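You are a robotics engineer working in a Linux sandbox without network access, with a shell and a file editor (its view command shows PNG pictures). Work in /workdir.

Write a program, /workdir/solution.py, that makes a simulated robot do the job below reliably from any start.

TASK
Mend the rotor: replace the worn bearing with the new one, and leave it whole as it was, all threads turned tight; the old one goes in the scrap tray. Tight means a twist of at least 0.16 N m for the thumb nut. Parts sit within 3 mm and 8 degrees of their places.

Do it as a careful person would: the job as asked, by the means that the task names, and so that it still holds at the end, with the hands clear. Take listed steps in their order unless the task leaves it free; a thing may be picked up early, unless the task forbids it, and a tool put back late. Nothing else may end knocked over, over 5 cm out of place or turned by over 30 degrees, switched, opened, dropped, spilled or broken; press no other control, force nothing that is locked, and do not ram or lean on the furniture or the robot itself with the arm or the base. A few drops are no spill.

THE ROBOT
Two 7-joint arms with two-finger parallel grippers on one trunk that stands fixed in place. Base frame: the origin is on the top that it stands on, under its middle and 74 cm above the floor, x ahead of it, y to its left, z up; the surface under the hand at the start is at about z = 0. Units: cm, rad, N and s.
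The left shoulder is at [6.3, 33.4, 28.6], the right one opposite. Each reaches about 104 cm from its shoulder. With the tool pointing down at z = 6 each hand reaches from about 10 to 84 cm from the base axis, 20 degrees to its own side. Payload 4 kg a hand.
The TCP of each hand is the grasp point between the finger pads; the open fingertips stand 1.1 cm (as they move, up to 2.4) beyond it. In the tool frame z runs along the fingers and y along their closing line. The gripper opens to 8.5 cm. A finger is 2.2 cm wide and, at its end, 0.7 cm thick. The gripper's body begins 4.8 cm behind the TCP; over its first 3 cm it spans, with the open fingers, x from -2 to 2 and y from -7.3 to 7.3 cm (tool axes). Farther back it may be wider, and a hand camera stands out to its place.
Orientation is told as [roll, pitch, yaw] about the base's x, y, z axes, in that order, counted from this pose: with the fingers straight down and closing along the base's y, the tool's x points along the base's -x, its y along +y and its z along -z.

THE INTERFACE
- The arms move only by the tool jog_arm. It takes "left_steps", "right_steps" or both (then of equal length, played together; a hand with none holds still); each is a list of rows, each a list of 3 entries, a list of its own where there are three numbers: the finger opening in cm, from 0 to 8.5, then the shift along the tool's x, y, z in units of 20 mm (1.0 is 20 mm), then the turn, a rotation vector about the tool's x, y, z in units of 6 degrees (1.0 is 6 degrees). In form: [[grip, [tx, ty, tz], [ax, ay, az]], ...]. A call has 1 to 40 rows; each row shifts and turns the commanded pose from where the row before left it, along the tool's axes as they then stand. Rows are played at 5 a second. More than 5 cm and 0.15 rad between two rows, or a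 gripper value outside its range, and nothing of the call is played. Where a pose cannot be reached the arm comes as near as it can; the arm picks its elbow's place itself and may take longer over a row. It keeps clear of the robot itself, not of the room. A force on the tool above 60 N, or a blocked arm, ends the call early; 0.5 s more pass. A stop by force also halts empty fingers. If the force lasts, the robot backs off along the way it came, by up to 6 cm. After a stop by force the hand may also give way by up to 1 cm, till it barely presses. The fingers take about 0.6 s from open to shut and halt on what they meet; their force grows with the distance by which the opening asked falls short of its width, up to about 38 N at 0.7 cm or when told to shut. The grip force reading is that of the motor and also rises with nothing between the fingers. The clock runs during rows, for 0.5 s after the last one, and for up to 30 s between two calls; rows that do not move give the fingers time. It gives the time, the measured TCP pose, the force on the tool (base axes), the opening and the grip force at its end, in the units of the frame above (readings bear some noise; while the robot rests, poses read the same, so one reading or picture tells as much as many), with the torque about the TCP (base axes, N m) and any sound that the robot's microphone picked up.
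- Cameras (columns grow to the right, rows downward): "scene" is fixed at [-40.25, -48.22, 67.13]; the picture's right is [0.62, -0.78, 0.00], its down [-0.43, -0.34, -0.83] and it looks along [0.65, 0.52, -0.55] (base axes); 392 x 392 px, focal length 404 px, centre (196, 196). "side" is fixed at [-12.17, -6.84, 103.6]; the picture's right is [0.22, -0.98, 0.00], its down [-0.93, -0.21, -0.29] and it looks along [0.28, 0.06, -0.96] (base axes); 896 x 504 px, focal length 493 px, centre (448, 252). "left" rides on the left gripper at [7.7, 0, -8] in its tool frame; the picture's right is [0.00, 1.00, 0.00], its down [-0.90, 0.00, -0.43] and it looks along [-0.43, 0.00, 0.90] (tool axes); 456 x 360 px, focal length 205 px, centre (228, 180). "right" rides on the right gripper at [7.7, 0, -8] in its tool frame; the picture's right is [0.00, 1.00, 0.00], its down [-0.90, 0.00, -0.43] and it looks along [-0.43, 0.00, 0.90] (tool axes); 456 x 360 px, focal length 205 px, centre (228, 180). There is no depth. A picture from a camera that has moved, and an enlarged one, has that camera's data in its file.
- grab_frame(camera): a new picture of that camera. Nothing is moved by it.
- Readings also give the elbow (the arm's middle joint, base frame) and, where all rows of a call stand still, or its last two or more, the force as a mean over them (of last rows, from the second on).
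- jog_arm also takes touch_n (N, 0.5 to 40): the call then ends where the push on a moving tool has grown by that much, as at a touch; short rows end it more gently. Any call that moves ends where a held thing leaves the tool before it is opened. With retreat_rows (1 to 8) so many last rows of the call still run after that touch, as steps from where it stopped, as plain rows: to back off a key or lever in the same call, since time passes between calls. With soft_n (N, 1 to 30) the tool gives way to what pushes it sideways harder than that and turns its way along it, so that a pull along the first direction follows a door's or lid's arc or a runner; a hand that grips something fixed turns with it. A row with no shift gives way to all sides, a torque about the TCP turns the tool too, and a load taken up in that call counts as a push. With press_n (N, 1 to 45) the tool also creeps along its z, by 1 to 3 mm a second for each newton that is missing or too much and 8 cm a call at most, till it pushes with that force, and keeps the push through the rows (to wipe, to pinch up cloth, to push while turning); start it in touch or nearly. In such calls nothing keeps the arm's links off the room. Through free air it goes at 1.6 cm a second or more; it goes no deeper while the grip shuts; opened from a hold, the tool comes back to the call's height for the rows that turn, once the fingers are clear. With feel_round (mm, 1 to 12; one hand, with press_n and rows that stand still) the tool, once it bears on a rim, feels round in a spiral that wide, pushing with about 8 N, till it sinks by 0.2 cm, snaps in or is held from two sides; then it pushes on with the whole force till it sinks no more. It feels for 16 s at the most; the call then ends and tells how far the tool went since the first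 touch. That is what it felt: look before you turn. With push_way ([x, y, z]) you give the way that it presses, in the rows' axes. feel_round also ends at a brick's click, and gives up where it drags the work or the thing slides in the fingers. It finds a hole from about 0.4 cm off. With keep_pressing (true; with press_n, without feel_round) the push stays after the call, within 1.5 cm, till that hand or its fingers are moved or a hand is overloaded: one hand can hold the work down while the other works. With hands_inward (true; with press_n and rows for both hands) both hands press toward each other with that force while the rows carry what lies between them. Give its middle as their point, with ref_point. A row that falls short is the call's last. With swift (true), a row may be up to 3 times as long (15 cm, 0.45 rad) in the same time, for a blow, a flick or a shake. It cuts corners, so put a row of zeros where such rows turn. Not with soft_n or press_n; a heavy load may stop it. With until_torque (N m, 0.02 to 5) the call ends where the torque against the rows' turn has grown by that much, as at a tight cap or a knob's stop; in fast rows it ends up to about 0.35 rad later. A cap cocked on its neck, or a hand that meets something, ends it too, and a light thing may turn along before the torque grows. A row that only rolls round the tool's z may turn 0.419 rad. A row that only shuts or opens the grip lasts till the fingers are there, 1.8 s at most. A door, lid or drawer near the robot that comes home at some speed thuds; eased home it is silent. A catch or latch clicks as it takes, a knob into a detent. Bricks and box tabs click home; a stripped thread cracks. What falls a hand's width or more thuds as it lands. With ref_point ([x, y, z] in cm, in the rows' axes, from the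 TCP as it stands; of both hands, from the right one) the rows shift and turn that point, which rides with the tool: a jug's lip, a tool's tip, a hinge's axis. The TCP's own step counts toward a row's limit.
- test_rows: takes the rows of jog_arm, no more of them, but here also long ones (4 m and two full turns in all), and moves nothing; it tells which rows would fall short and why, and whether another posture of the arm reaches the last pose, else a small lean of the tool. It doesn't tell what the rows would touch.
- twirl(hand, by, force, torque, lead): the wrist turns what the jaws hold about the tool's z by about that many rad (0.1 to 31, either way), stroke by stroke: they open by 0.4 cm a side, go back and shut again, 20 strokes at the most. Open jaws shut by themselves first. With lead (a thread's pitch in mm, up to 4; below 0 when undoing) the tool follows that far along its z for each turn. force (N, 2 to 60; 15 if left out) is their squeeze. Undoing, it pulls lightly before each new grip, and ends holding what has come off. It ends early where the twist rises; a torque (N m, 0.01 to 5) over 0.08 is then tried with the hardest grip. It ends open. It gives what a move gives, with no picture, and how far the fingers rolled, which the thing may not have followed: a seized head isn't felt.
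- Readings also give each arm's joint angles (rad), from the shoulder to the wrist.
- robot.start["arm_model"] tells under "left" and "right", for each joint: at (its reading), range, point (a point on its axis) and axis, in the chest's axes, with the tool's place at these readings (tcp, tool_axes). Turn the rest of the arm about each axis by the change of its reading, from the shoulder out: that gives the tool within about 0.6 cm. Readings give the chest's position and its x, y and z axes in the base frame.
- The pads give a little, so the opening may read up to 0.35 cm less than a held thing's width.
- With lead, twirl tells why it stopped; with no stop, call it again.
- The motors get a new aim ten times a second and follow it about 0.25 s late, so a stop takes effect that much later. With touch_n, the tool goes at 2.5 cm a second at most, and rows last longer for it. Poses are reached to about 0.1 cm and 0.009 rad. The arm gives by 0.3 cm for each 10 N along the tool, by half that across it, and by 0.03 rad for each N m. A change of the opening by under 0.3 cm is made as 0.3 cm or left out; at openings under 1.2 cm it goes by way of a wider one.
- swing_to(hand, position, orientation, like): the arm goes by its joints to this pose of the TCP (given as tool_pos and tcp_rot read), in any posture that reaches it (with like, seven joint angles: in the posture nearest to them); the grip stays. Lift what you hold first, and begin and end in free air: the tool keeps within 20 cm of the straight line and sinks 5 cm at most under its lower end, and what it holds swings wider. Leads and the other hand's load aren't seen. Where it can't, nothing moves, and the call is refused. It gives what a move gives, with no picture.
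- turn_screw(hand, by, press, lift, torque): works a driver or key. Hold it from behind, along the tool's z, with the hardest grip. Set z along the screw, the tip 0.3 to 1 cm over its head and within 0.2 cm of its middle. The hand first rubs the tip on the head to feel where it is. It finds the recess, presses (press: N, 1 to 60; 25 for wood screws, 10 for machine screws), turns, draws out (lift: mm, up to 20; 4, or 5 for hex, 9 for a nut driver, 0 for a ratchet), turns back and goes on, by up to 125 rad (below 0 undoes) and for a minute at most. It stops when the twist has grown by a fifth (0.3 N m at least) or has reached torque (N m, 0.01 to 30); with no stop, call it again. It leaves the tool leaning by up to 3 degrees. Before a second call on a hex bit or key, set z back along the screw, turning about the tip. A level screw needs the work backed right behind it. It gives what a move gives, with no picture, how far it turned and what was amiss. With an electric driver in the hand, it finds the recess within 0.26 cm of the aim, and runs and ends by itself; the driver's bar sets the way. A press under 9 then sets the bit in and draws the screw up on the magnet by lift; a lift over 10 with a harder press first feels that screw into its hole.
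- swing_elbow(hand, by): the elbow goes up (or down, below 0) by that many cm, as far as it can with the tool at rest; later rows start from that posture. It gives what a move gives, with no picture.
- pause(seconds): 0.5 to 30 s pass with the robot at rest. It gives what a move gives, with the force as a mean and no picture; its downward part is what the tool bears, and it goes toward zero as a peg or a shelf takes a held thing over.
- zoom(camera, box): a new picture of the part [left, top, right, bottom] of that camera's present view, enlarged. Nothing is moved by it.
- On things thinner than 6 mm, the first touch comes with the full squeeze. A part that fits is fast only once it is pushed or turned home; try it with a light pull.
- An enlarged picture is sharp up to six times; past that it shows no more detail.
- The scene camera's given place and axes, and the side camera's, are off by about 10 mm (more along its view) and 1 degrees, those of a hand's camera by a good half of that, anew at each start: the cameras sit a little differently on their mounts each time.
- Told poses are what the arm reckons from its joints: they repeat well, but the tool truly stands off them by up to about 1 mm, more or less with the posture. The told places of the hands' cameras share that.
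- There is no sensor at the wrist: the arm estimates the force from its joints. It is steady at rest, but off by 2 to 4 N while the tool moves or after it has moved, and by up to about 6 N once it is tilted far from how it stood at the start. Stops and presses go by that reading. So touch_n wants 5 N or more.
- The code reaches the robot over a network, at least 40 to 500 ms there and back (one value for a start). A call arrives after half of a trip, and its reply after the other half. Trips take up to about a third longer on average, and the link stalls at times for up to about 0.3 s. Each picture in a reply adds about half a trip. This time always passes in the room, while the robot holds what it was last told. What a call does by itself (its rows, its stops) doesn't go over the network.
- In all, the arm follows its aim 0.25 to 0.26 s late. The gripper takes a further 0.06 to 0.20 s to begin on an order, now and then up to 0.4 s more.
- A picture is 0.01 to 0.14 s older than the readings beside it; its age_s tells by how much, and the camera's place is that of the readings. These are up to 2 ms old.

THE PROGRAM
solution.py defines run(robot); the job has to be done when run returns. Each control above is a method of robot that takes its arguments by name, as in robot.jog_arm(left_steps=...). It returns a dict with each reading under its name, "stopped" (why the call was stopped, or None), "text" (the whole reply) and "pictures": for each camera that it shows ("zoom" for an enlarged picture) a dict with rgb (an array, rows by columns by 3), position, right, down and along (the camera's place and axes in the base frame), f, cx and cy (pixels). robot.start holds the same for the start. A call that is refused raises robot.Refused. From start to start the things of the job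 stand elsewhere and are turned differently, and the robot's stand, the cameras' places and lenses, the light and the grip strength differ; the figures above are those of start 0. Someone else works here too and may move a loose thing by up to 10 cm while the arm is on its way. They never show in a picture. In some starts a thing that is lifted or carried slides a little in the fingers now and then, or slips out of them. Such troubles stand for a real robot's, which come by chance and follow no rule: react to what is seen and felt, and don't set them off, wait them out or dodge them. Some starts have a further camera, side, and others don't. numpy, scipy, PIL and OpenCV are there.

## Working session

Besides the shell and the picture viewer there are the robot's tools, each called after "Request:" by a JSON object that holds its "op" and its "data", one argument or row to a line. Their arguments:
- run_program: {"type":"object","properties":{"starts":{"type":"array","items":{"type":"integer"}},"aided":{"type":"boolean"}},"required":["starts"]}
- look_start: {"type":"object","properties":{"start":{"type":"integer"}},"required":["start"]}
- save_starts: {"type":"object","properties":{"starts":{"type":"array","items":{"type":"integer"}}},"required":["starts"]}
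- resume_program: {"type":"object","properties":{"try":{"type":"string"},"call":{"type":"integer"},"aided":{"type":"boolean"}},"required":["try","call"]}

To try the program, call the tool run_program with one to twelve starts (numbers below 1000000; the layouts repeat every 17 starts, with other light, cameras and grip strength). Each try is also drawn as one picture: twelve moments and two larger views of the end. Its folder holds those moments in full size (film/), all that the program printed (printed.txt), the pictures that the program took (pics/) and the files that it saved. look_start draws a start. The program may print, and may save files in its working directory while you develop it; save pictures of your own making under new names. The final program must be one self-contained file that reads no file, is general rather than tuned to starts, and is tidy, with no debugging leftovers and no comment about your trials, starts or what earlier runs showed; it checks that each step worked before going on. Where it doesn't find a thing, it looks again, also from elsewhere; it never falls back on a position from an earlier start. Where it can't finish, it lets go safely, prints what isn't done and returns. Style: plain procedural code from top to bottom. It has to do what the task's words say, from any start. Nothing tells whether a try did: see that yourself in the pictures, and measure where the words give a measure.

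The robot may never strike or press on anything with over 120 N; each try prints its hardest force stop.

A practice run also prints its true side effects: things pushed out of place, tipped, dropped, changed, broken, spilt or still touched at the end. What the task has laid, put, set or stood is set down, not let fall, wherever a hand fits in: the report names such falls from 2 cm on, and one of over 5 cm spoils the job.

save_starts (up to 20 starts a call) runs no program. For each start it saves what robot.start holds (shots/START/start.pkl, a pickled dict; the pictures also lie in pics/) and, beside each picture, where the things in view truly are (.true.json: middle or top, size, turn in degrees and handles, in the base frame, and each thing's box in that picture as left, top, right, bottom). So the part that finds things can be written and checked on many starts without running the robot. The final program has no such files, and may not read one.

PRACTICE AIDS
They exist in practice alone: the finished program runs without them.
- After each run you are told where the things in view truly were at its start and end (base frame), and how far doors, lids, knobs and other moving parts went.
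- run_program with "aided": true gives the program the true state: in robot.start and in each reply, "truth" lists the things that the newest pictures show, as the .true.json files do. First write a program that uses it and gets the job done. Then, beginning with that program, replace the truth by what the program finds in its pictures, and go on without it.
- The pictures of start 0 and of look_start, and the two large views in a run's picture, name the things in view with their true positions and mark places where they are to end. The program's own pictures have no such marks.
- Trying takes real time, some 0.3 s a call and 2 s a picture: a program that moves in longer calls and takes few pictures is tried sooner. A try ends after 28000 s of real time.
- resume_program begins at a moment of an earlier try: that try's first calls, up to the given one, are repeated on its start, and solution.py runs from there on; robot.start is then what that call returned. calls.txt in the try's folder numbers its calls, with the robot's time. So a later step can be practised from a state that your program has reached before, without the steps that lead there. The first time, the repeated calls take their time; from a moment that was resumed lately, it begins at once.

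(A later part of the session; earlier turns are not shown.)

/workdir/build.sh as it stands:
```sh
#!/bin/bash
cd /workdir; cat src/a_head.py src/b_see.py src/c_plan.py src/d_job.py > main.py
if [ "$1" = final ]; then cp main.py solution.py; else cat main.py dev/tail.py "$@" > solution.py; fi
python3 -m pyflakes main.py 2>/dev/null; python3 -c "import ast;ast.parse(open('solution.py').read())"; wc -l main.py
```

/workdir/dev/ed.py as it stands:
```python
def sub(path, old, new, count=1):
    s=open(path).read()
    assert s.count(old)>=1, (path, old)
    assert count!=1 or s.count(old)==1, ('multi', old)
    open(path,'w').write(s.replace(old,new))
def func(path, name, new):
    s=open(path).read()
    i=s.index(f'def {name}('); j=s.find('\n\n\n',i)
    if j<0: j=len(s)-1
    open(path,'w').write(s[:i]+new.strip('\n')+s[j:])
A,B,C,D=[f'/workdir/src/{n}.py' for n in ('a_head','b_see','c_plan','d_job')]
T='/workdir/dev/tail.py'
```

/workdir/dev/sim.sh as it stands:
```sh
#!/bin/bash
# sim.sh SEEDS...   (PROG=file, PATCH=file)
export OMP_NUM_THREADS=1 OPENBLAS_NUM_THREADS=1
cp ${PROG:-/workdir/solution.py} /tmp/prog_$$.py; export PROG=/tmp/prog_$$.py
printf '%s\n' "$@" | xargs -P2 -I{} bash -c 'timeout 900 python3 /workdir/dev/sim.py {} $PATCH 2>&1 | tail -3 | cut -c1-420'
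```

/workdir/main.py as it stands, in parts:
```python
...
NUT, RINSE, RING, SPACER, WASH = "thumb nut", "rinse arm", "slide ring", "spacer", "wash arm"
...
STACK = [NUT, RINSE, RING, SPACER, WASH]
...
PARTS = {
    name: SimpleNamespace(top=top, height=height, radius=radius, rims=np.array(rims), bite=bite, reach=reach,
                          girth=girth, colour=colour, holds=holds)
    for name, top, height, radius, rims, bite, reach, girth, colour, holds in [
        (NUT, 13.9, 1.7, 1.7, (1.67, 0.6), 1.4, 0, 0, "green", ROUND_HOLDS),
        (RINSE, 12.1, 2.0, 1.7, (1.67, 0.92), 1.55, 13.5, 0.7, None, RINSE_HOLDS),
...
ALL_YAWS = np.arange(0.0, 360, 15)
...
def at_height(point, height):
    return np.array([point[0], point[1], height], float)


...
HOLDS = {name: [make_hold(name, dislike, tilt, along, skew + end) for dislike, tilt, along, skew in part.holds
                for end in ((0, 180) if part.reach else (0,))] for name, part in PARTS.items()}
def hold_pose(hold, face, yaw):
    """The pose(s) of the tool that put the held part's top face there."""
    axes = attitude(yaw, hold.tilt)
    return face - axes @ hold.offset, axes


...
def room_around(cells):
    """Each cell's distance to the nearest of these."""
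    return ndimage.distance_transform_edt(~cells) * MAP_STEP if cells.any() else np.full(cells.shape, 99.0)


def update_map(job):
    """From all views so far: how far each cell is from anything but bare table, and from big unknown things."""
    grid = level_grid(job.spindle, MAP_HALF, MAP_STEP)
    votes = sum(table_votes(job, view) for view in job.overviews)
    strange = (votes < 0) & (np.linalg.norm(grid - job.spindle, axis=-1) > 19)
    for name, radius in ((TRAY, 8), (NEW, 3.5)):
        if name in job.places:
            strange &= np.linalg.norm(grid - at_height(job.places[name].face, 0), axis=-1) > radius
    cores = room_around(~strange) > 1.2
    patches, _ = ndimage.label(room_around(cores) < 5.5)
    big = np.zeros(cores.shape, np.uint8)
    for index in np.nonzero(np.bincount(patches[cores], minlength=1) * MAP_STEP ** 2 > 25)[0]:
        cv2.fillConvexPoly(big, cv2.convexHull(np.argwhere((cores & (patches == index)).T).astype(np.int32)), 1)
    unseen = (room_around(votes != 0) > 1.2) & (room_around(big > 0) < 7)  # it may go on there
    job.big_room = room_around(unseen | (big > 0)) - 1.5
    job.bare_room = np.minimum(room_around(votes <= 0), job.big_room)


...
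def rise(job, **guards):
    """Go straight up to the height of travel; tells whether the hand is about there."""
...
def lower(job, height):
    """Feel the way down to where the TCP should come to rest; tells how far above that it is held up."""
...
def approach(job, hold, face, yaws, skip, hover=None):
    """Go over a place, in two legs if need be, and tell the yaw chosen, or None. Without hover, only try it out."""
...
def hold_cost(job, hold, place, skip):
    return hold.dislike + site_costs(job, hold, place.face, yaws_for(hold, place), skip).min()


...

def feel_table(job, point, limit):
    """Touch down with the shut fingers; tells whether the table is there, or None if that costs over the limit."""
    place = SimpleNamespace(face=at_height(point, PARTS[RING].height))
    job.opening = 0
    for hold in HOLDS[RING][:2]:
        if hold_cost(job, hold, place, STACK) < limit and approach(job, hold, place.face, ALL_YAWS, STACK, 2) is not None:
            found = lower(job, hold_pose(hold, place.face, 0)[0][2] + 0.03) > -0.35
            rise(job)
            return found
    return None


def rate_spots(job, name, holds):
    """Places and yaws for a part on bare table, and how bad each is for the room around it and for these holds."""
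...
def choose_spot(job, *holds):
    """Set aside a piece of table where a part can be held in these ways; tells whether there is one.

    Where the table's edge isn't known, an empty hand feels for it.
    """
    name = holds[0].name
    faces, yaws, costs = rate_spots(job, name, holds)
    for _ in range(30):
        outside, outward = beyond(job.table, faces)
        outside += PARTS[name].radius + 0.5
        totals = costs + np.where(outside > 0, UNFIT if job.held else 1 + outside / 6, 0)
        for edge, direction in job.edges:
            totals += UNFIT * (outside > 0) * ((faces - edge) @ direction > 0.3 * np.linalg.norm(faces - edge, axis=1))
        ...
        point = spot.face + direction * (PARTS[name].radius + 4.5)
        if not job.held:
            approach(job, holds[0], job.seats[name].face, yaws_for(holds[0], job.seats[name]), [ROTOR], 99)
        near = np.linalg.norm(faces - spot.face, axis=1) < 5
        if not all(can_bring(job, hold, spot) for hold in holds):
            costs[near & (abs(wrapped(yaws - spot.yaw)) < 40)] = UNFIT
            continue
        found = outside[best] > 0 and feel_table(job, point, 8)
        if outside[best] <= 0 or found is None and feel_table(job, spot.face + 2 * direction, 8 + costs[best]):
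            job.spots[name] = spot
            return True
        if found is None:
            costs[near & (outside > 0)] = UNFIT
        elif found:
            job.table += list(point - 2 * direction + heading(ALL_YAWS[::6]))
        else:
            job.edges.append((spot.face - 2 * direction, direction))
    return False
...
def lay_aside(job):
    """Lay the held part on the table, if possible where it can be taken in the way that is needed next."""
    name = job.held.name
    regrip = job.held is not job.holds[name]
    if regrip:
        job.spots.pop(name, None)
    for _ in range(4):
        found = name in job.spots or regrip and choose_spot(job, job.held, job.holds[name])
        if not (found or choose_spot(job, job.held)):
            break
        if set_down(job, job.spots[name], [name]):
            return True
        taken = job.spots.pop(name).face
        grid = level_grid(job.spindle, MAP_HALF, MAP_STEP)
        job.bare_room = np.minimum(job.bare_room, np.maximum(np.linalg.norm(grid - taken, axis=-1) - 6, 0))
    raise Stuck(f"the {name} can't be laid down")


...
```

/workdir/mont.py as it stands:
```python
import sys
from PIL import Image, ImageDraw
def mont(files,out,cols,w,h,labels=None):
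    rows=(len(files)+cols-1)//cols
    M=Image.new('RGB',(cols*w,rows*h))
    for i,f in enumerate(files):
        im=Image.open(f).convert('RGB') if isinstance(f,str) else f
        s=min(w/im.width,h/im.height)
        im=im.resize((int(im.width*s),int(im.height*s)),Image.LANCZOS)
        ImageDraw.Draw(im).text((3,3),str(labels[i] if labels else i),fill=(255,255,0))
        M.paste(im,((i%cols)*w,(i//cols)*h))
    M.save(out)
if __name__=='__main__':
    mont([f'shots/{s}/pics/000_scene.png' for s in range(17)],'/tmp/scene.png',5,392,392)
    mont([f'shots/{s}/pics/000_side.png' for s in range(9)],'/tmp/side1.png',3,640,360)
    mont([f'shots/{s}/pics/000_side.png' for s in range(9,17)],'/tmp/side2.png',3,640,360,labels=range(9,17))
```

```bash
cd /workdir; python3 - <<'E'
import sys; sys.path.insert(0,'/workdir/dev')
from ed import *
func(D,'feel_table','''
def feel_table(job, point, limit):
    """Touch down with the shut fingers; tells whether the table is there, or None if that costs over the limit."""
    place = SimpleNamespace(face=at_height(point, PARTS[RING].height))
    job.opening = 0
    for hold in HOLDS[RING][:2]:
        affordable = hold_cost(job, hold, place, STACK) < limit
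        if affordable and approach(job, hold, place.face, ALL_YAWS, STACK, 2.0) is not None:
            found = lower(job, hold_pose(hold, place.face, 0)[0][2] + 0.03) > -0.35
            rise(job)
            return found
    return None
''')
sub(D,'''    Where the table's edge isn't known, an empty hand feels for it.
''','''    Where the table's edge isn't known, an empty hand feels for it: well beyond the spot, or else at the spot itself.
''')
sub(D,'''        if outside[best] <= 0 or found is None and feel_table(job, spot.face + 2 * direction, 8 + costs[best]):
''','''        if outside[best] <= 0 or (found is None and feel_table(job, spot.face + 2 * direction, 8 + costs[best])):
''')
sub(D,'''        found = name in job.spots or regrip and choose_spot(job, job.held, job.holds[name])
''','''        found = name in job.spots or (regrip and choose_spot(job, job.held, job.holds[name]))
''')
sub(B,'''    unseen = (room_around(votes != 0) > 1.2) & (room_around(big > 0) < 7)  # it may go on there
''','''    unseen = (room_around(votes != 0) > 1.2) & (room_around(big > 0) < 7)  # a big thing may go on out of sight
''')
E
./build.sh; awk 'length>120{print FILENAME": "FNR": "length}' main.py; export OMP_NUM_THREADS=1; dev/sim.sh 0 3 12 16 19 51 | sort -n; grep -hE "^ +(0|3|12|16) " /tmp/sim_real.txt | sort -n; grep -E "^ +(19|51) " /tmp/sim_028.txt
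./build.sh final; cmp main.py solution.py && echo clean; grep -nE "open\(|pickle|truth|import os|DEV|debug|TODO|\.save|imwrite" solution.py; grep -n "#" solution.py | grep -v -- "-----" | cut -c1-170; grep -n "print(" solution.py
python3 - <<'E'
import ast,re
s=open('/workdir/solution.py').read(); t=ast.parse(s)
names=[n.name for n in t.body if isinstance(n,(ast.FunctionDef,ast.ClassDef))]+[x.id for n in t.body if isinstance(n,ast.Assign) for tg in n.targets for x in ast.walk(tg) if isinstance(x,ast.Name)]+[a.asname or a.name for n in t.body if isinstance(n,(ast.Import,ast.ImportFrom)) for a in n.names]
print('unused:',[n for n in names if len(re.findall(r'\b'+n+r'\b',s))<2])
E
```

```text
1516 main.py
   0 ok   stand(-10,5,-0) S(10,-5) l t=431 n=383 rej=0 oor=0 cpu=29  
   3 ok   stand(10,25,-45) S(11,-25) l t=529 n=527 rej=93 oor=0 cpu=78  
  12 RISK stand(10,-15,45) S(3,18) r t=527 n=443 rej=0 oor=0 cpu=45 leaf=(0.9, 273, '') room=(0.5, 33, '') 
  16 ok   stand(10,-5,-180) S(10,-5) l t=506 n=500 rej=36 oor=0 cpu=35  
  19 ok   stand(-10,-10,0) S(10,10) r t=660 n=560 rej=3 oor=0 cpu=39  
  51 ok   stand(-10,-5,0) S(10,5) r t=601 n=517 rej=3 oor=0 cpu=45  
   0 ok   stand(-10,5,-0) S(10,-5) l t=431 n=383 rej=0 oor=0 cpu=21  
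   3 ok   stand(10,25,-45) S(11,-25) l t=529 n=527 rej=93 oor=0 cpu=63  
  12 RISK stand(10,-15,45) S(3,18) r t=527 n=443 rej=0 oor=0 cpu=33 leaf=(0.9, 273, '') room=(0.5, 33, '') 
  16 ok   stand(10,-5,-180) S(10,-5) l t=506 n=500 rej=36 oor=0 cpu=30  
  19 ok   stand(-10,-10,0) S(10,10) r t=660 n=560 rej=3 oor=0 cpu=56  
  51 ok   stand(-10,-5,0) S(10,5) r t=601 n=517 rej=3 oor=0 cpu=54  
1516 main.py
clean
20:# Ways to hold a part: (dislike, tilt of the hand, how far the hub is from the pads toward the camera,
21:# yaw of the hand against a spray arm).
28:# top: height of the top face on the spindle; rims: radii of the two edges on that face; bite: how far below it
29:# the fingertips go; reach and girth: half the length and width of a spray arm.
42:ROTOR_SHAPE = [(4.5, 0.5), (3, 3.5), (0.8, SPINDLE_TOP)]  # radius and height of foot, housing and spindle
47:TRAVEL_HEIGHT = 19.5  # of the TCP: whatever it carries clears the spindle
48:FINGER_GAP = 1.3  # how much wider than a part the fingers open
54:UNFIT = 50  # the cost from which a pose is out of the question
55:DETOUR = 12  # the cost of laying a part down to take it another way
369:    unseen = (room_around(votes != 0) > 1.2) & (room_around(big > 0) < 7)  # a big thing may go on out of sight
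480:    turn = np.stack([np.cross(left, ahead), left, ahead], 1) @ axes  # of the hand against the forearm
491:    cost += np.maximum(25 - bend, 0) / 2 + np.maximum(swivel - 100, 0) / 10  # a straight wrist may flip over
494:    cost += np.maximum(12 - mast_gaps(arm[:, 2:]).min(1), 0)  # the elbow would swing out to dodge the mast
495:    cost += np.clip(beyond(job.indoors + job.table, arm)[0].max(1) + 2, 0, 15) ** 2 / 8  # a wall may stand there
508:        return np.full(len(pos), UNFIT)  # a bearing sits so low that the palm has to lean past the spindle
862:    for loss in ("soft_l1", "cauchy"):  # the second round disregards false sightings
1104:        yaws = seat.yaw + np.array([0, -3, 3])  # an arm that touches the robot goes back on a little clear of it
1291:    print(f"The {name} has slipped from the fingers.")
1479:            print(f"With the {working} hand {trouble}.")
1495:        print(f"The {job.held.name} stays in the hand.")
1512:            print(f"Stopped: {str(trouble) or 'a part has slipped'}.")
1513:            print("Not done:", "; ".join(step[0] for step in steps[index:]) + ".")
1516:    print("The rotor is mended and the worn bearing lies in the scrap tray.")
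unused: []
```

Request:
{"op": "run_program", "data": {
  "starts": [153,154,155,156,157,159,161,162,164,165,166,169],
  "aided": false
}}

```text
start 153: the program ran to its end; ended at 776 s after 470 calls; force stops 0; side effects: none; picture: runs/029_start153/film.png
truly, at the start (base frame, cm): new bearing middle [7.6, -20.1, 0.6], turned -156.0 degrees; wash arm middle [9.8, -5.0, 6.0], turned -90.0 degrees; slide ring middle [9.8, -5.0, 9.7], turned -90.0 degrees; rinse arm middle [9.8, -5.0, 11.3], turned -65.0 degrees; thumb nut middle [9.8, -5.0, 13.1], turned -90.0 degrees; scrap tray top [24.9, 25.9, 0.4], turned -76.0 degrees; leaflet middle [47.8, 3.0, 13.3], turned -95.0 degrees; scrap tray middle [24.9, 25.9, 1.3], turned -76.0 degrees
truly, at the end (base frame, cm): new bearing middle [9.9, -5.1, 4.1], turned 160.0 degrees; wash arm middle [9.8, -5.0, 6.0], turned -90.0 degrees; spacer middle [9.7, -5.0, 8.3], turned -76.0 degrees; slide ring middle [9.7, -5.0, 9.7], turned -75.0 degrees; rinse arm middle [9.8, -5.1, 11.3], turned -65.0 degrees; thumb nut middle [9.8, -5.0, 13.1], turned 9.0 degrees; worn bearing middle [24.2, 25.7, 1.0], turned -165.0 degrees; scrap tray top [24.6, 25.8, 0.4], turned -76.0 degrees; scrap tray middle [24.6, 25.8, 1.3], turned -76.0 degrees; leaflet middle [47.8, 3.0, 13.3], turned -95.0 degrees
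The rotor is mended and the worn bearing lies in the scrap tray.

start 154: the program ran to its end; ended at 814 s after 461 calls; force stops 0; side effects: none; picture: runs/029_start154/film.png
truly, at the start (base frame, cm): new bearing middle [19.3, -12.6, 0.6], turned 50.0 degrees; wash arm middle [9.8, -5.0, 6.0], turned -90.0 degrees; slide ring middle [9.8, -5.0, 9.7], turned -90.0 degrees; rinse arm middle [9.8, -5.0, 11.3], turned -65.0 degrees; thumb nut middle [9.8, -5.0, 13.1], turned -90.0 degrees; scrap tray top [13.1, 13.4, 0.4], turned -64.0 degrees; lid middle [50.3, -55.0, 10.6], turned -84.0 degrees; leaflet middle [52.1, -0.1, 13.3], turned -90.0 degrees; soda crystals tub middle [50.3, -55.0, 5.4], turned -84.0 degrees
truly, at the end (base frame, cm): new bearing middle [9.9, -5.0, 4.1], turned 20.0 degrees; wash arm middle [9.8, -5.0, 6.0], turned -90.0 degrees; spacer middle [9.8, -4.9, 8.3], turned -75.0 degrees; slide ring middle [9.8, -5.1, 9.7], turned -120.0 degrees; rinse arm middle [9.8, -5.1, 11.3], turned -65.0 degrees; thumb nut middle [9.8, -5.0, 13.1], turned 9.0 degrees; worn bearing middle [13.5, 13.3, 1.0], turned -89.0 degrees; scrap tray top [13.1, 13.4, 0.4], turned -64.0 degrees; scrap tray middle [13.1, 13.4, 1.3], turned -64.0 degrees
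The rotor is mended and the worn bearing lies in the scrap tray.

start 155: the program ran to its end; ended at 730 s after 497 calls; force stops 0; side effects: none; picture: runs/029_start155/film.png
truly, at the start (base frame, cm): new bearing middle [18.4, 3.4, 0.6], turned -129.0 degrees; wash arm middle [9.8, -5.0, 6.0], turned -90.0 degrees; slide ring middle [9.8, -5.0, 9.7], turned -90.0 degrees; rinse arm middle [9.8, -5.0, 11.3], turned -65.0 degrees; thumb nut middle [9.8, -5.0, 13.1], turned -90.0 degrees; scrap tray top [18.0, 21.9, 0.4], turned -106.0 degrees; leaflet middle [49.0, 2.1, 13.3], turned -81.0 degrees; scrap tray middle [18.0, 21.9, 1.3], turned -106.0 degrees
truly, at the end (base frame, cm): new bearing middle [9.8, -5.1, 4.1], turned -24.0 degrees; wash arm middle [9.8, -5.1, 6.0], turned -90.0 degrees; slide ring middle [9.7, -5.0, 9.7], turned -90.0 degrees; rinse arm middle [9.8, -5.0, 11.3], turned -66.0 degrees; thumb nut middle [9.8, -5.0, 13.1], turned -7.0 degrees; worn bearing middle [17.8, 21.9, 1.0], turned 165.0 degrees; scrap tray top [18.0, 21.9, 0.4], turned -106.0 degrees; scrap tray middle [18.0, 21.9, 1.3], turned -106.0 degrees
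The slide ring has slipped from the fingers.
The rotor is mended and the worn bearing lies in the scrap tray.

start 156: the program ran to its end; ended at 1390 s after 841 calls; force stops 0; side effects: none; picture: runs/029_start156/film.png
truly, at the start (base frame, cm): new bearing middle [33.1, -32.7, 0.6], turned -63.0 degrees; wash arm middle [10.5, -24.9, 6.0], turned -45.0 degrees; spacer middle [10.5, -24.9, 8.3], turned -45.0 degrees; slide ring middle [10.5, -24.9, 9.7], turned -45.0 degrees; rinse arm middle [10.5, -24.9, 11.3], turned -20.0 degrees; thumb nut middle [10.5, -24.9, 13.1], turned -45.0 degrees; scrap tray top [16.9, -10.1, 0.4], turned 177.0 degrees; leaflet middle [43.7, -6.2, 13.3], turned -51.0 degrees
truly, at the end (base frame, cm): new bearing middle [10.5, -24.8, 4.1], turned -153.0 degrees; wash arm middle [10.5, -24.9, 6.0], turned -45.0 degrees; spacer middle [10.5, -24.9, 8.3], turned -45.0 degrees; slide ring middle [10.5, -25.0, 9.7], turned -45.0 degrees; rinse arm middle [10.4, -24.9, 11.3], turned -20.0 degrees; thumb nut middle [10.5, -24.9, 13.1], turned -30.0 degrees; worn bearing middle [16.8, -10.1, 1.0], turned -150.0 degrees; scrap tray top [16.9, -10.1, 0.4], turned 177.0 degrees; scrap tray middle [16.9, -10.1, 1.3], turned 177.0 degrees; leaflet middle [43.7, -6.2, 13.3], turned -51.0 degrees
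The rotor is mended and the worn bearing lies in the scrap tray.

start 157: the program ran to its end; ended at 706 s after 498 calls; force stops 0; side effects: none; picture: runs/029_start157/film.png
truly, at the start (base frame, cm): new bearing middle [5.0, -15.3, 0.6], turned -54.0 degrees; wash arm middle [9.8, -5.0, 6.0], turned -90.0 degrees; slide ring middle [9.8, -5.0, 9.7], turned -90.0 degrees; rinse arm middle [9.8, -5.0, 11.3], turned -65.0 degrees; thumb nut middle [9.8, -5.0, 13.1], turned -90.0 degrees; scrap tray top [21.3, 28.0, 0.4], turned -79.0 degrees; leaflet middle [48.3, -3.0, 13.3], turned -90.0 degrees
truly, at the end (base frame, cm): new bearing middle [9.9, -5.0, 4.1], turned -70.0 degrees; wash arm middle [9.9, -5.0, 6.0], turned -90.0 degrees; spacer middle [9.8, -4.9, 8.3], turned -90.0 degrees; slide ring middle [9.8, -5.0, 9.7], turned -78.0 degrees; rinse arm middle [9.8, -5.0, 11.3], turned -65.0 degrees; thumb nut middle [9.8, -5.0, 13.1], turned 103.0 degrees; worn bearing middle [21.2, 27.9, 1.0], turned -160.0 degrees; scrap tray top [21.3, 28.0, 0.4], turned -79.0 degrees; scrap tray middle [21.3, 28.0, 1.3], turned -79.0 degrees; leaflet middle [48.3, -3.0, 13.3], turned -90.0 degrees
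The rotor is mended and the worn bearing lies in the scrap tray.

start 159: the program ran to its end; ended at 913 s after 648 calls; force stops 0; side effects: none; picture: runs/029_start159/film.png
truly, at the start (base frame, cm): new bearing middle [-0.2, 9.5, 0.6], turned -90.0 degrees; wash arm middle [15.2, 10.0, 6.0], turned 90.0 degrees; spacer middle [15.2, 10.0, 8.3], turned 90.0 degrees; slide ring middle [15.2, 10.0, 9.7], turned 90.0 degrees; rinse arm middle [15.2, 10.0, 11.3], turned 115.0 degrees; thumb nut middle [15.2, 10.0, 13.1], turned 90.0 degrees; worn bearing middle [15.2, 10.0, 4.1], turned 90.0 degrees; scrap tray top [4.2, -15.8, 0.4], turned 101.0 degrees
truly, at the end (base frame, cm): wash arm middle [15.2, 10.1, 6.0], turned 90.0 degrees; spacer middle [15.3, 10.0, 8.3], turned 90.0 degrees; slide ring middle [15.2, 10.0, 9.7], turned 30.0 degrees; rinse arm middle [15.2, 10.1, 11.3], turned 115.0 degrees; thumb nut middle [15.2, 10.0, 13.1], turned -37.0 degrees; worn bearing middle [4.3, -15.9, 1.0], turned 165.0 degrees; scrap tray top [4.2, -15.8, 0.4], turned 101.0 degrees; scrap tray middle [4.2, -15.8, 1.3], turned 101.0 degrees
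The wash arm has slipped from the fingers.
The rotor is mended and the worn bearing lies in the scrap tray.

start 161: the program ran to its end; ended at 752 s after 524 calls; force stops 0; side effects: none; picture: runs/029_start161/film.png
truly, at the start (base frame, cm): new bearing middle [18.6, -20.7, 0.6], turned -161.0 degrees; wash arm middle [9.8, -5.0, 6.0], turned -90.0 degrees; slide ring middle [9.8, -5.0, 9.7], turned -90.0 degrees; rinse arm middle [9.8, -5.0, 11.3], turned -65.0 degrees; thumb nut middle [9.8, -5.0, 13.1], turned -90.0 degrees; scrap tray top [22.1, 17.8, 0.4], turned -95.0 degrees; leaflet middle [52.1, 6.9, 13.3], turned -91.0 degrees; lid middle [50.3, -55.0, 10.6], turned -84.0 degrees; scrap tray middle [22.1, 17.8, 1.3], turned -95.0 degrees; soda crystals tub middle [50.3, -55.0, 5.4], turned -84.0 degrees
truly, at the end (base frame, cm): new bearing middle [9.8, -5.1, 4.1], turned 49.0 degrees; wash arm middle [9.8, -5.1, 6.0], turned -90.0 degrees; slide ring middle [9.8, -4.9, 9.7], turned -90.0 degrees; rinse arm middle [9.7, -5.0, 11.3], turned -65.0 degrees; thumb nut middle [9.8, -5.0, 13.1], turned -50.0 degrees; worn bearing middle [22.0, 17.8, 1.0], turned 173.0 degrees; scrap tray top [22.0, 17.8, 0.4], turned -95.0 degrees; scrap tray middle [22.0, 17.8, 1.3], turned -95.0 degrees
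The rinse arm has slipped from the fingers.
The rinse arm has slipped from the fingers.
The rotor is mended and the worn bearing lies in the scrap tray.

start 162: the program ran to its end; ended at 753 s after 544 calls; force stops 0; side effects: none; picture: runs/029_start162/film.png
truly, at the start (base frame, cm): new bearing middle [11.2, -11.4, 0.6], turned -117.0 degrees; wash arm middle [15.2, 0.0, 6.0], turned 90.0 degrees; spacer middle [15.2, 0.0, 8.3], turned 90.0 degrees; slide ring middle [15.2, 0.0, 9.7], turned 90.0 degrees; rinse arm middle [15.2, 0.0, 11.3], turned 115.0 degrees; thumb nut middle [15.2, 0.0, 13.1], turned 90.0 degrees; scrap tray top [0.4, -15.9, 0.4], turned 83.0 degrees
truly, at the end (base frame, cm): new bearing middle [15.3, 0.0, 4.1], turned -118.0 degrees; wash arm middle [15.3, 0.0, 6.0], turned 90.0 degrees; spacer middle [15.2, 0.0, 8.3], turned 15.0 degrees; slide ring middle [15.2, 0.0, 9.7], turned 90.0 degrees; rinse arm middle [15.2, 0.1, 11.3], turned 116.0 degrees; thumb nut middle [15.2, 0.0, 13.1], turned -177.0 degrees; worn bearing middle [0.3, -16.0, 1.0], turned 60.0 degrees; scrap tray top [0.4, -15.9, 0.4], turned 83.0 degrees; scrap tray middle [0.4, -15.9, 1.3], turned 83.0 degrees; leaflet middle [-17.2, 1.2, 13.3], turned 89.0 degrees
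The rotor is mended and the worn bearing lies in the scrap tray.

start 164: the program ran to its end; ended at 871 s after 472 calls; force stops 0; side effects: none; picture: runs/029_start164/film.png
truly, at the start (base frame, cm): new bearing middle [30.7, -11.8, 0.6], turned 0.0 degrees; wash arm middle [9.8, -5.0, 6.0], turned -90.0 degrees; slide ring middle [9.8, -5.0, 9.7], turned -90.0 degrees; rinse arm middle [9.8, -5.0, 11.3], turned -65.0 degrees; thumb nut middle [9.8, -5.0, 13.1], turned -90.0 degrees; scrap tray top [19.1, 25.0, 0.4], turned -124.0 degrees; leaflet middle [50.5, -9.5, 13.3], turned -95.0 degrees; scrap tray middle [19.1, 25.0, 1.3], turned -124.0 degrees
truly, at the end (base frame, cm): new bearing middle [9.9, -5.0, 4.1], turned 179.0 degrees; wash arm middle [9.8, -5.0, 6.0], turned -90.0 degrees; spacer middle [9.8, -5.1, 8.3], turned -90.0 degrees; slide ring middle [9.8, -5.1, 9.7], turned 105.0 degrees; rinse arm middle [9.7, -5.0, 11.3], turned -65.0 degrees; thumb nut middle [9.8, -5.0, 13.1], turned 42.0 degrees; worn bearing middle [19.0, 24.8, 1.0], turned -150.0 degrees; scrap tray top [19.1, 25.0, 0.4], turned -124.0 degrees; scrap tray middle [19.1, 25.0, 1.3], turned -124.0 degrees
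The rotor is mended and the worn bearing lies in the scrap tray.

start 165: the program ran to its end; ended at 887 s after 608 calls; force stops 0; side effects: none; picture: runs/029_start165/film.png
truly, at the start (base frame, cm): new bearing middle [3.5, -8.3, 0.6], turned 48.0 degrees; wash arm middle [3.4, 17.8, 6.0], turned -135.0 degrees; slide ring middle [3.4, 17.8, 9.7], turned -146.0 degrees; rinse arm middle [3.4, 17.8, 11.3], turned -133.0 degrees; thumb nut middle [3.4, 17.8, 13.1], turned -135.0 degrees; scrap tray top [31.6, 32.6, 0.4], turned -149.0 degrees; leaflet middle [36.5, 1.2, 13.3], turned -147.0 degrees; scrap tray middle [31.6, 32.6, 1.3], turned -149.0 degrees
truly, at the end (base frame, cm): new bearing middle [3.5, 17.8, 4.1], turned -88.0 degrees; wash arm middle [3.3, 17.8, 6.0], turned -134.0 degrees; spacer middle [3.5, 17.9, 8.3], turned -105.0 degrees; slide ring middle [3.3, 17.9, 9.7], turned 155.0 degrees; rinse arm middle [3.4, 17.8, 11.3], turned -133.0 degrees; thumb nut middle [3.4, 17.8, 13.1], turned -42.0 degrees; scrap tray top [31.8, 32.3, 0.4], turned -149.0 degrees; scrap tray middle [31.8, 32.3, 1.3], turned -149.0 degrees; leaflet middle [36.5, 1.2, 13.3], turned -147.0 degrees
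The rotor is mended and the worn bearing lies in the scrap tray.

start 166: the program ran to its end; ended at 899 s after 498 calls; force stops 0; side effects: none; picture: runs/029_start166/film.png
truly, at the start (base frame, cm): new bearing middle [22.0, -21.3, 0.6], turned 120.0 degrees; wash arm middle [9.8, 0.0, 6.0], turned -90.0 degrees; slide ring middle [9.8, 0.0, 9.7], turned -90.0 degrees; rinse arm middle [9.8, 0.0, 11.3], turned -65.0 degrees; thumb nut middle [9.8, 0.0, 13.1], turned -90.0 degrees; scrap tray top [28.7, 26.5, 0.4], turned -66.0 degrees; leaflet middle [50.5, -7.4, 13.3], turned -89.0 degrees; scrap tray middle [28.7, 26.5, 1.3], turned -66.0 degrees; lid middle [50.3, -50.0, 10.6], turned -84.0 degrees
truly, at the end (base frame, cm): new bearing middle [9.9, 0.0, 4.1], turned -30.0 degrees; wash arm middle [9.8, 0.0, 6.0], turned -90.0 degrees; spacer middle [9.8, -0.1, 8.3], turned 75.0 degrees; slide ring middle [9.8, -0.1, 9.7], turned -90.0 degrees; rinse arm middle [9.8, -0.1, 11.3], turned -65.0 degrees; thumb nut middle [9.8, 0.0, 13.1], turned 38.0 degrees; worn bearing middle [28.5, 26.5, 1.0], turned 150.0 degrees; scrap tray top [28.7, 26.5, 0.4], turned -66.0 degrees; scrap tray middle [28.7, 26.5, 1.3], turned -66.0 degrees
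The rotor is mended and the worn bearing lies in the scrap tray.

start 169: the program ran to its end; ended at 836 s after 531 calls; force stops 0; side effects: none; picture: runs/029_start169/film.png
truly, at the start (base frame, cm): new bearing middle [14.8, 6.6, 0.6], turned -117.0 degrees; wash arm middle [10.2, -5.0, 6.0], turned 90.0 degrees; spacer middle [10.2, -5.0, 8.3], turned 90.0 degrees; slide ring middle [10.2, -5.0, 9.7], turned 90.0 degrees; rinse arm middle [10.2, -5.0, 11.3], turned 115.0 degrees; thumb nut middle [10.2, -5.0, 13.1], turned 90.0 degrees; scrap tray top [3.1, -19.3, 0.4], turned 85.0 degrees
truly, at the end (base frame, cm): new bearing middle [10.1, -5.0, 4.1], turned -132.0 degrees; wash arm middle [10.1, -5.0, 6.0], turned 90.0 degrees; spacer middle [10.2, -5.0, 8.3], turned 90.0 degrees; slide ring middle [10.1, -5.1, 9.7], turned 120.0 degrees; rinse arm middle [10.1, -5.0, 11.3], turned 112.0 degrees; thumb nut middle [10.2, -5.0, 13.1], turned -154.0 degrees; worn bearing middle [3.2, -19.4, 1.0], turned 89.0 degrees; scrap tray top [3.1, -19.3, 0.4], turned 85.0 degrees; scrap tray middle [3.1, -19.3, 1.3], turned 85.0 degrees; leaflet middle [-18.5, 7.3, 13.3], turned 99.0 degrees
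The rotor is mended and the worn bearing lies in the scrap tray.
```

```bash
cd /workdir; cmp main.py solution.py && echo same; ls runs/029_start165; ls runs/029_start165/film; tail -22 runs/029_start165/calls.txt | cut -c1-260; grep -ciE "crack|thud|blocked" runs/029_*/calls.txt; cat dev/show.py
```

```text
same
calls.txt
film
film.png
pics
printed.txt
solution.py
00_0s.png
01_37s.png
02_75s.png
03_112s.png
04_156s.png
05_224s.png
06_278s.png
07_386s.png
08_532s.png
09_660s.png
10_775s.png
11_887s.png
587 857.3 s jog_arm
588 860.5 s jog_arm
589 862.2 s jog_arm
590 865.7 s jog_arm
591 866.7 s jog_arm
592 869.8 s jog_arm
593 871.5 s jog_arm
594 873.4 s jog_arm
595 874.4 s jog_arm
596 876.1 s jog_arm
597 877.5 s jog_arm
598 878.4 s jog_arm
599 879.6 s jog_arm
600 881.0 s jog_arm
601 882.0 s jog_arm
602 883.2 s jog_arm
603 883.3 s test_rows
604 884.3 s jog_arm
605 886.0 s swing_to
606 886.8 s jog_arm
607 886.9 s grab_frame
608 887.0 s zoom
runs/029_start153/calls.txt:0
runs/029_start154/calls.txt:0
runs/029_start155/calls.txt:0
runs/029_start156/calls.txt:0
runs/029_start157/calls.txt:0
runs/029_start159/calls.txt:0
runs/029_start161/calls.txt:0
runs/029_start162/calls.txt:0
runs/029_start164/calls.txt:0
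runs/029_start165/calls.txt:0
runs/029_start166/calls.txt:0
runs/029_start169/calls.txt:0
import sys,glob; sys.path.insert(0,'/workdir')
from mont import mont
d=sys.argv[1]; lo=int(sys.argv[2]) if len(sys.argv)>2 else 1; hi=int(sys.argv[3]) if len(sys.argv)>3 else 9999
cols=int(sys.argv[4]) if len(sys.argv)>4 else 3
w=int(sys.argv[5]) if len(sys.argv)>5 else 600
f=[x for x in sorted(glob.glob(glob.glob(f'/workdir/runs/{d}*')[0]+'/pics/*.png')) if lo<=int(x.split('/')[-1].split('_')[0])<=hi]
print(len(f))
mont(f,'/tmp/a.png',cols,w,int(w*360/456),labels=[x.split('/')[-1] for x in f])
```

View /workdir/runs/029_start165/film.png

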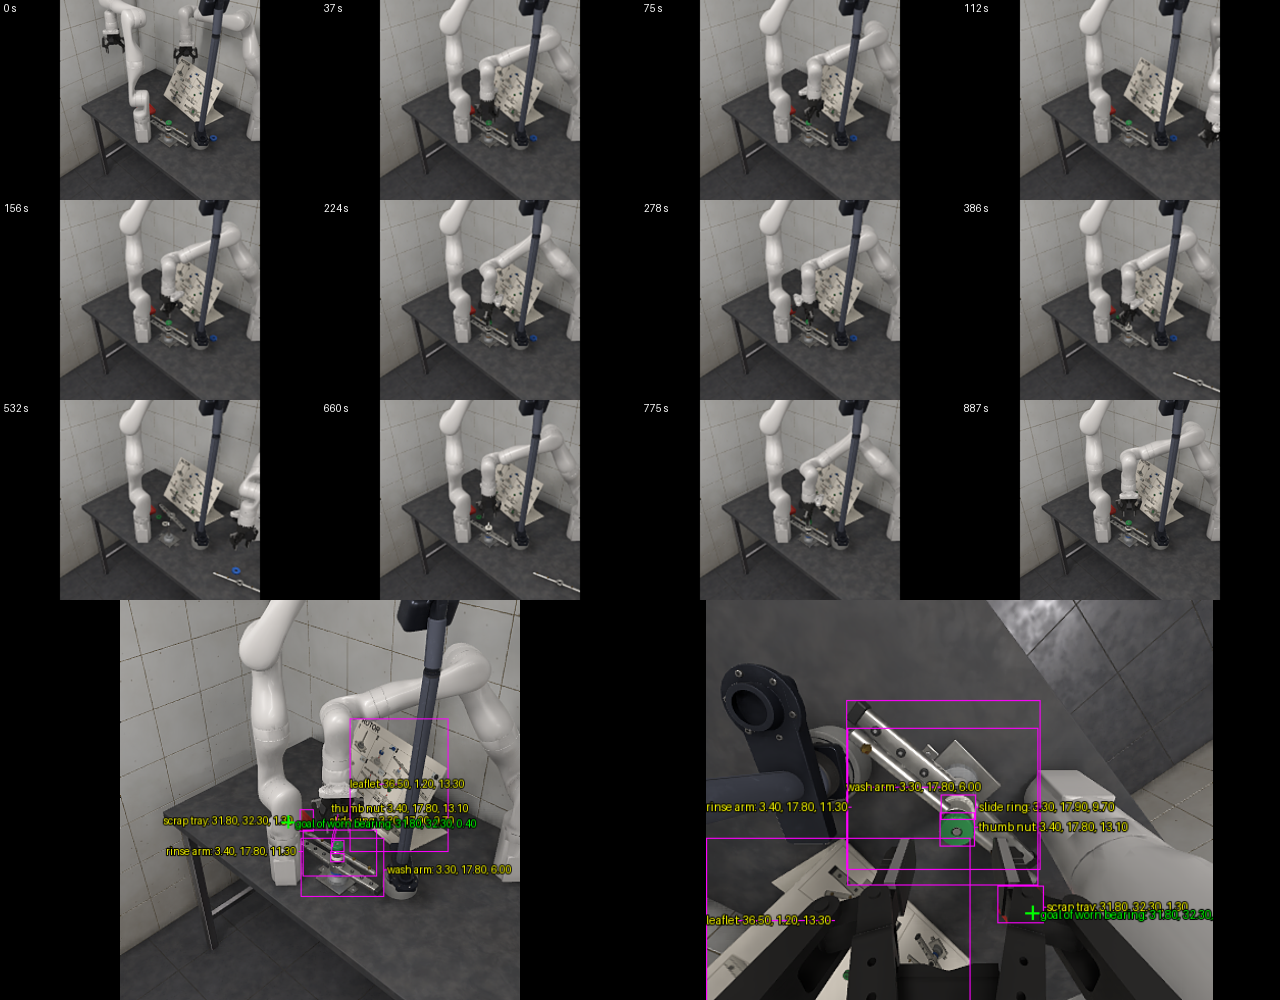

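View /workdir/runs/029_start159/film.png

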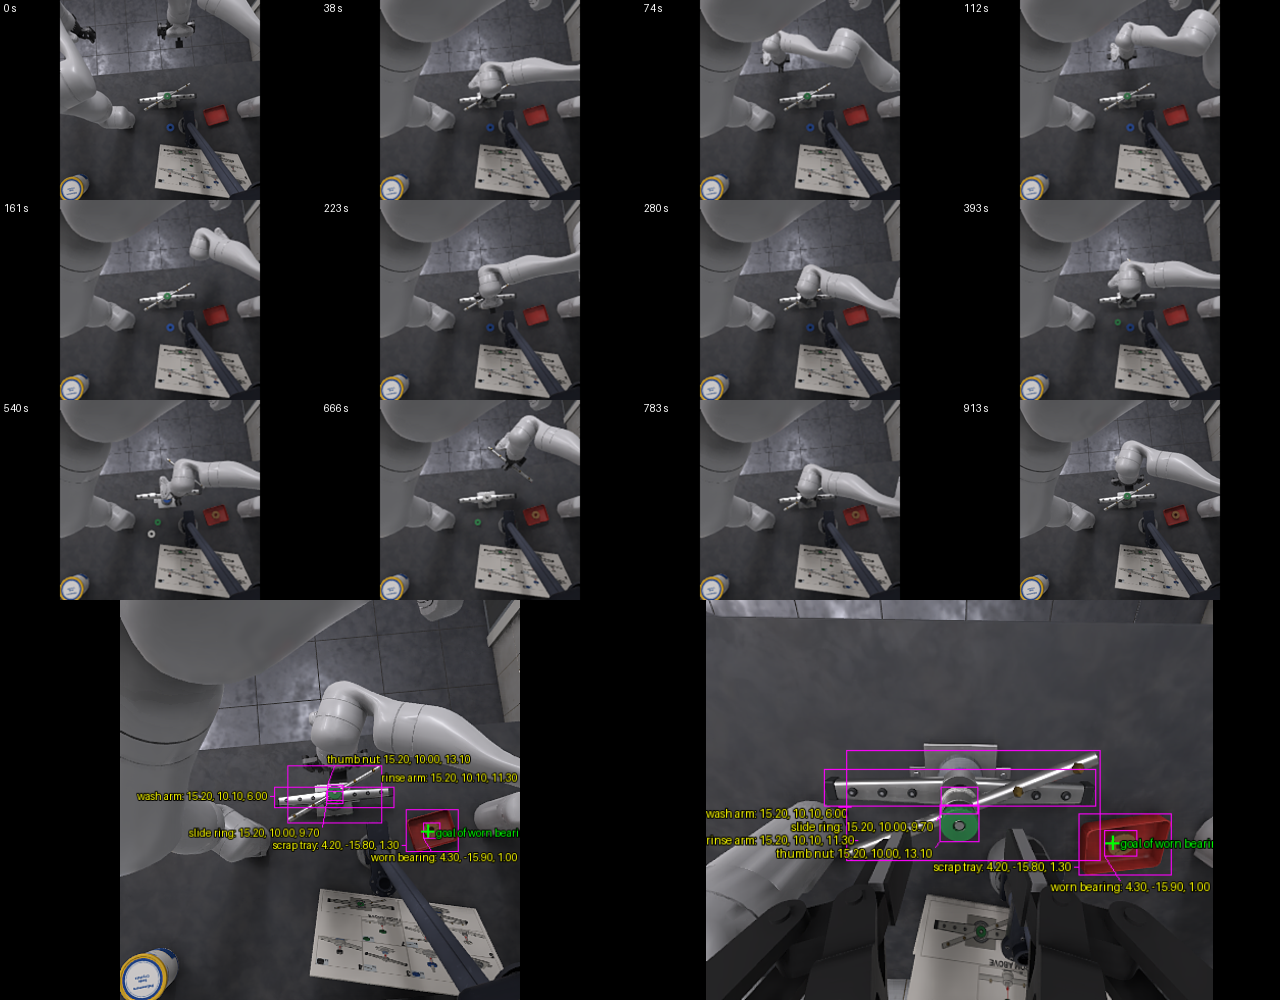

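```bash
cd /workdir; python3 - <<'E'
import glob,sys
sys.path.insert(0,'/workdir')
from mont import mont
a=sorted(glob.glob('runs/029_start165/pics/*.png')); b=sorted(glob.glob('runs/029_start159/pics/*.png'))
print(len(a),len(b))
f=a[19:34]+b[20:35]
mont(f,'/tmp/a.png',6,300,237,labels=[x.split('start')[1].replace('/pics/',' ') for x in f])
E
```

```text
45 49
```

View /tmp/a.png

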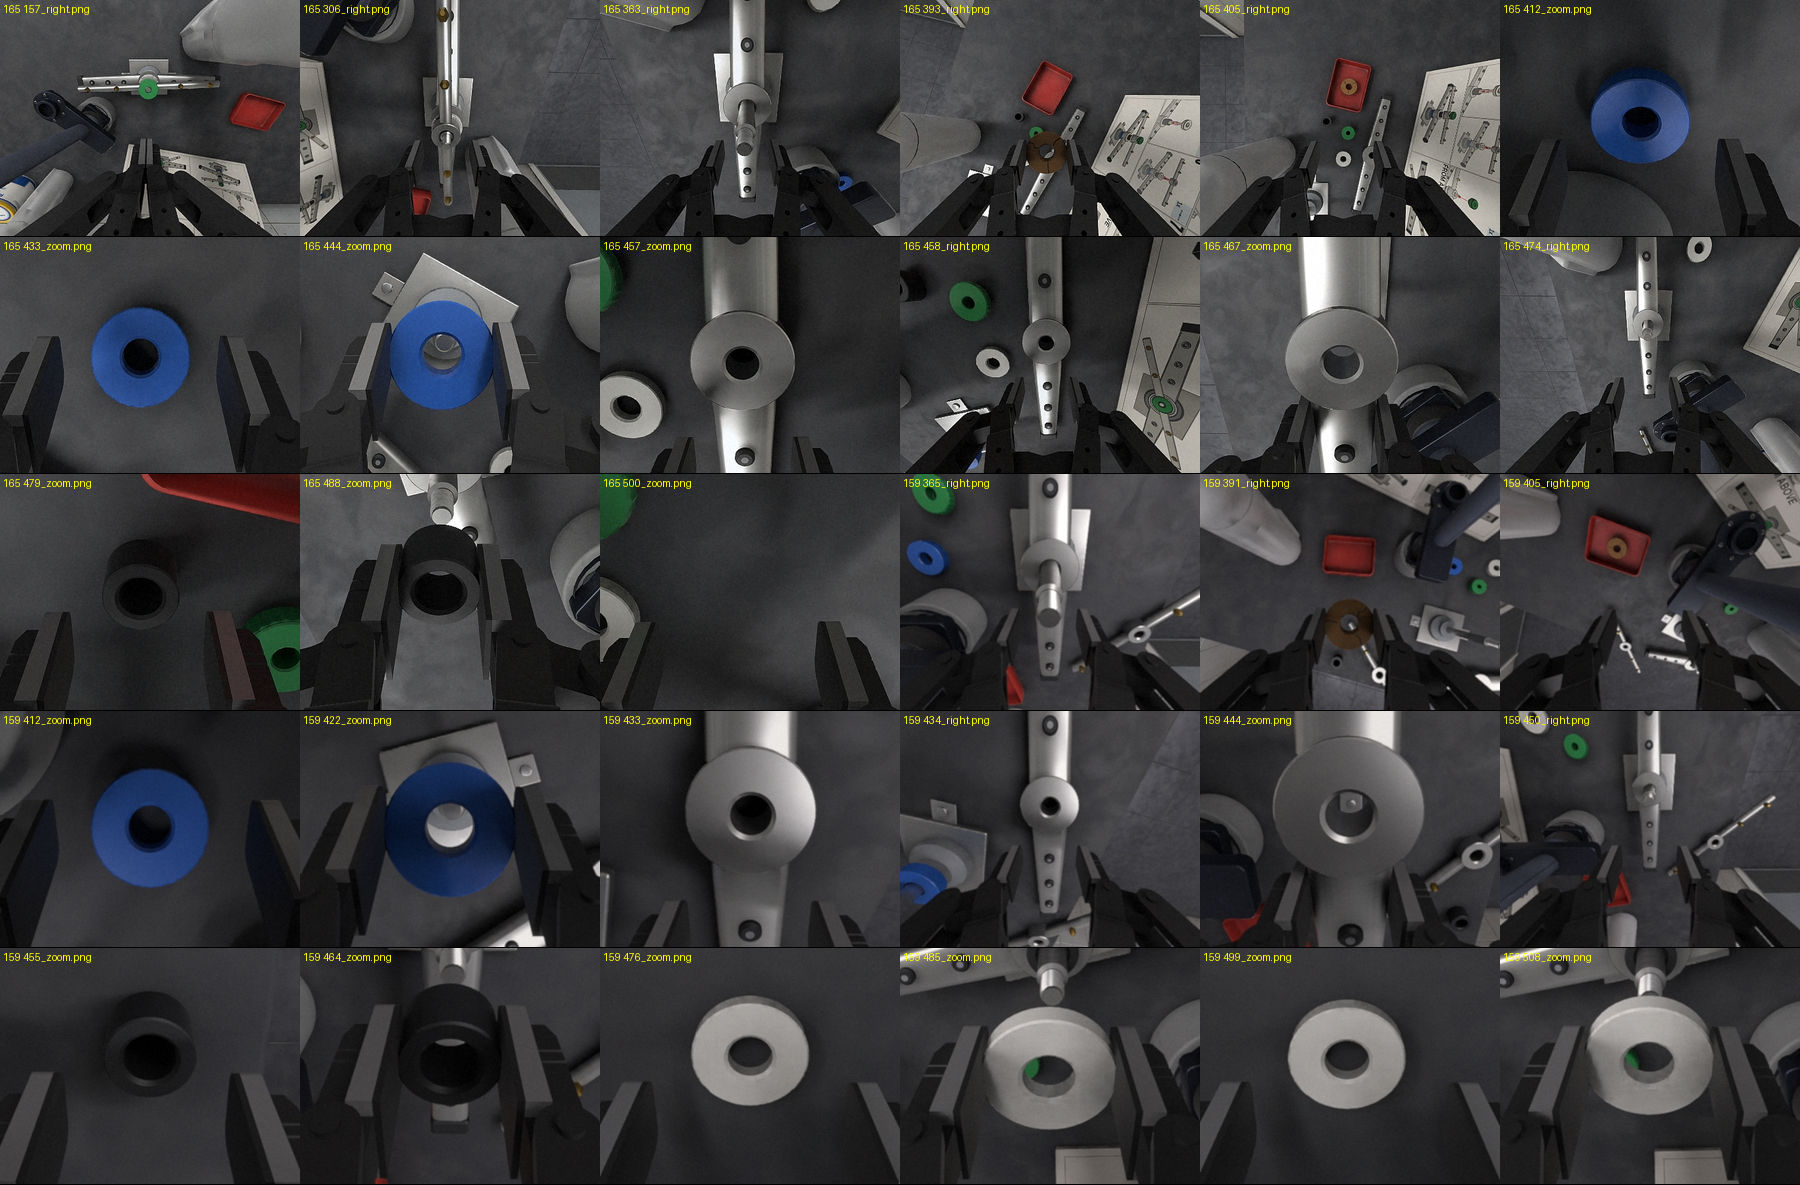

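```bash
cd /workdir; python3 dev/show.py 029_start159 470 700 5 360; for d in runs/029_*; do echo "$d $(ls $d/pics/*.png | wc -l) pics"; done
```

```text
16
runs/029_start153 40 pics
runs/029_start154 40 pics
runs/029_start155 42 pics
runs/029_start156 37 pics
runs/029_start157 42 pics
runs/029_start159 49 pics
runs/029_start161 48 pics
runs/029_start162 46 pics
runs/029_start164 40 pics
runs/029_start165 45 pics
runs/029_start166 40 pics
runs/029_start169 40 pics
```

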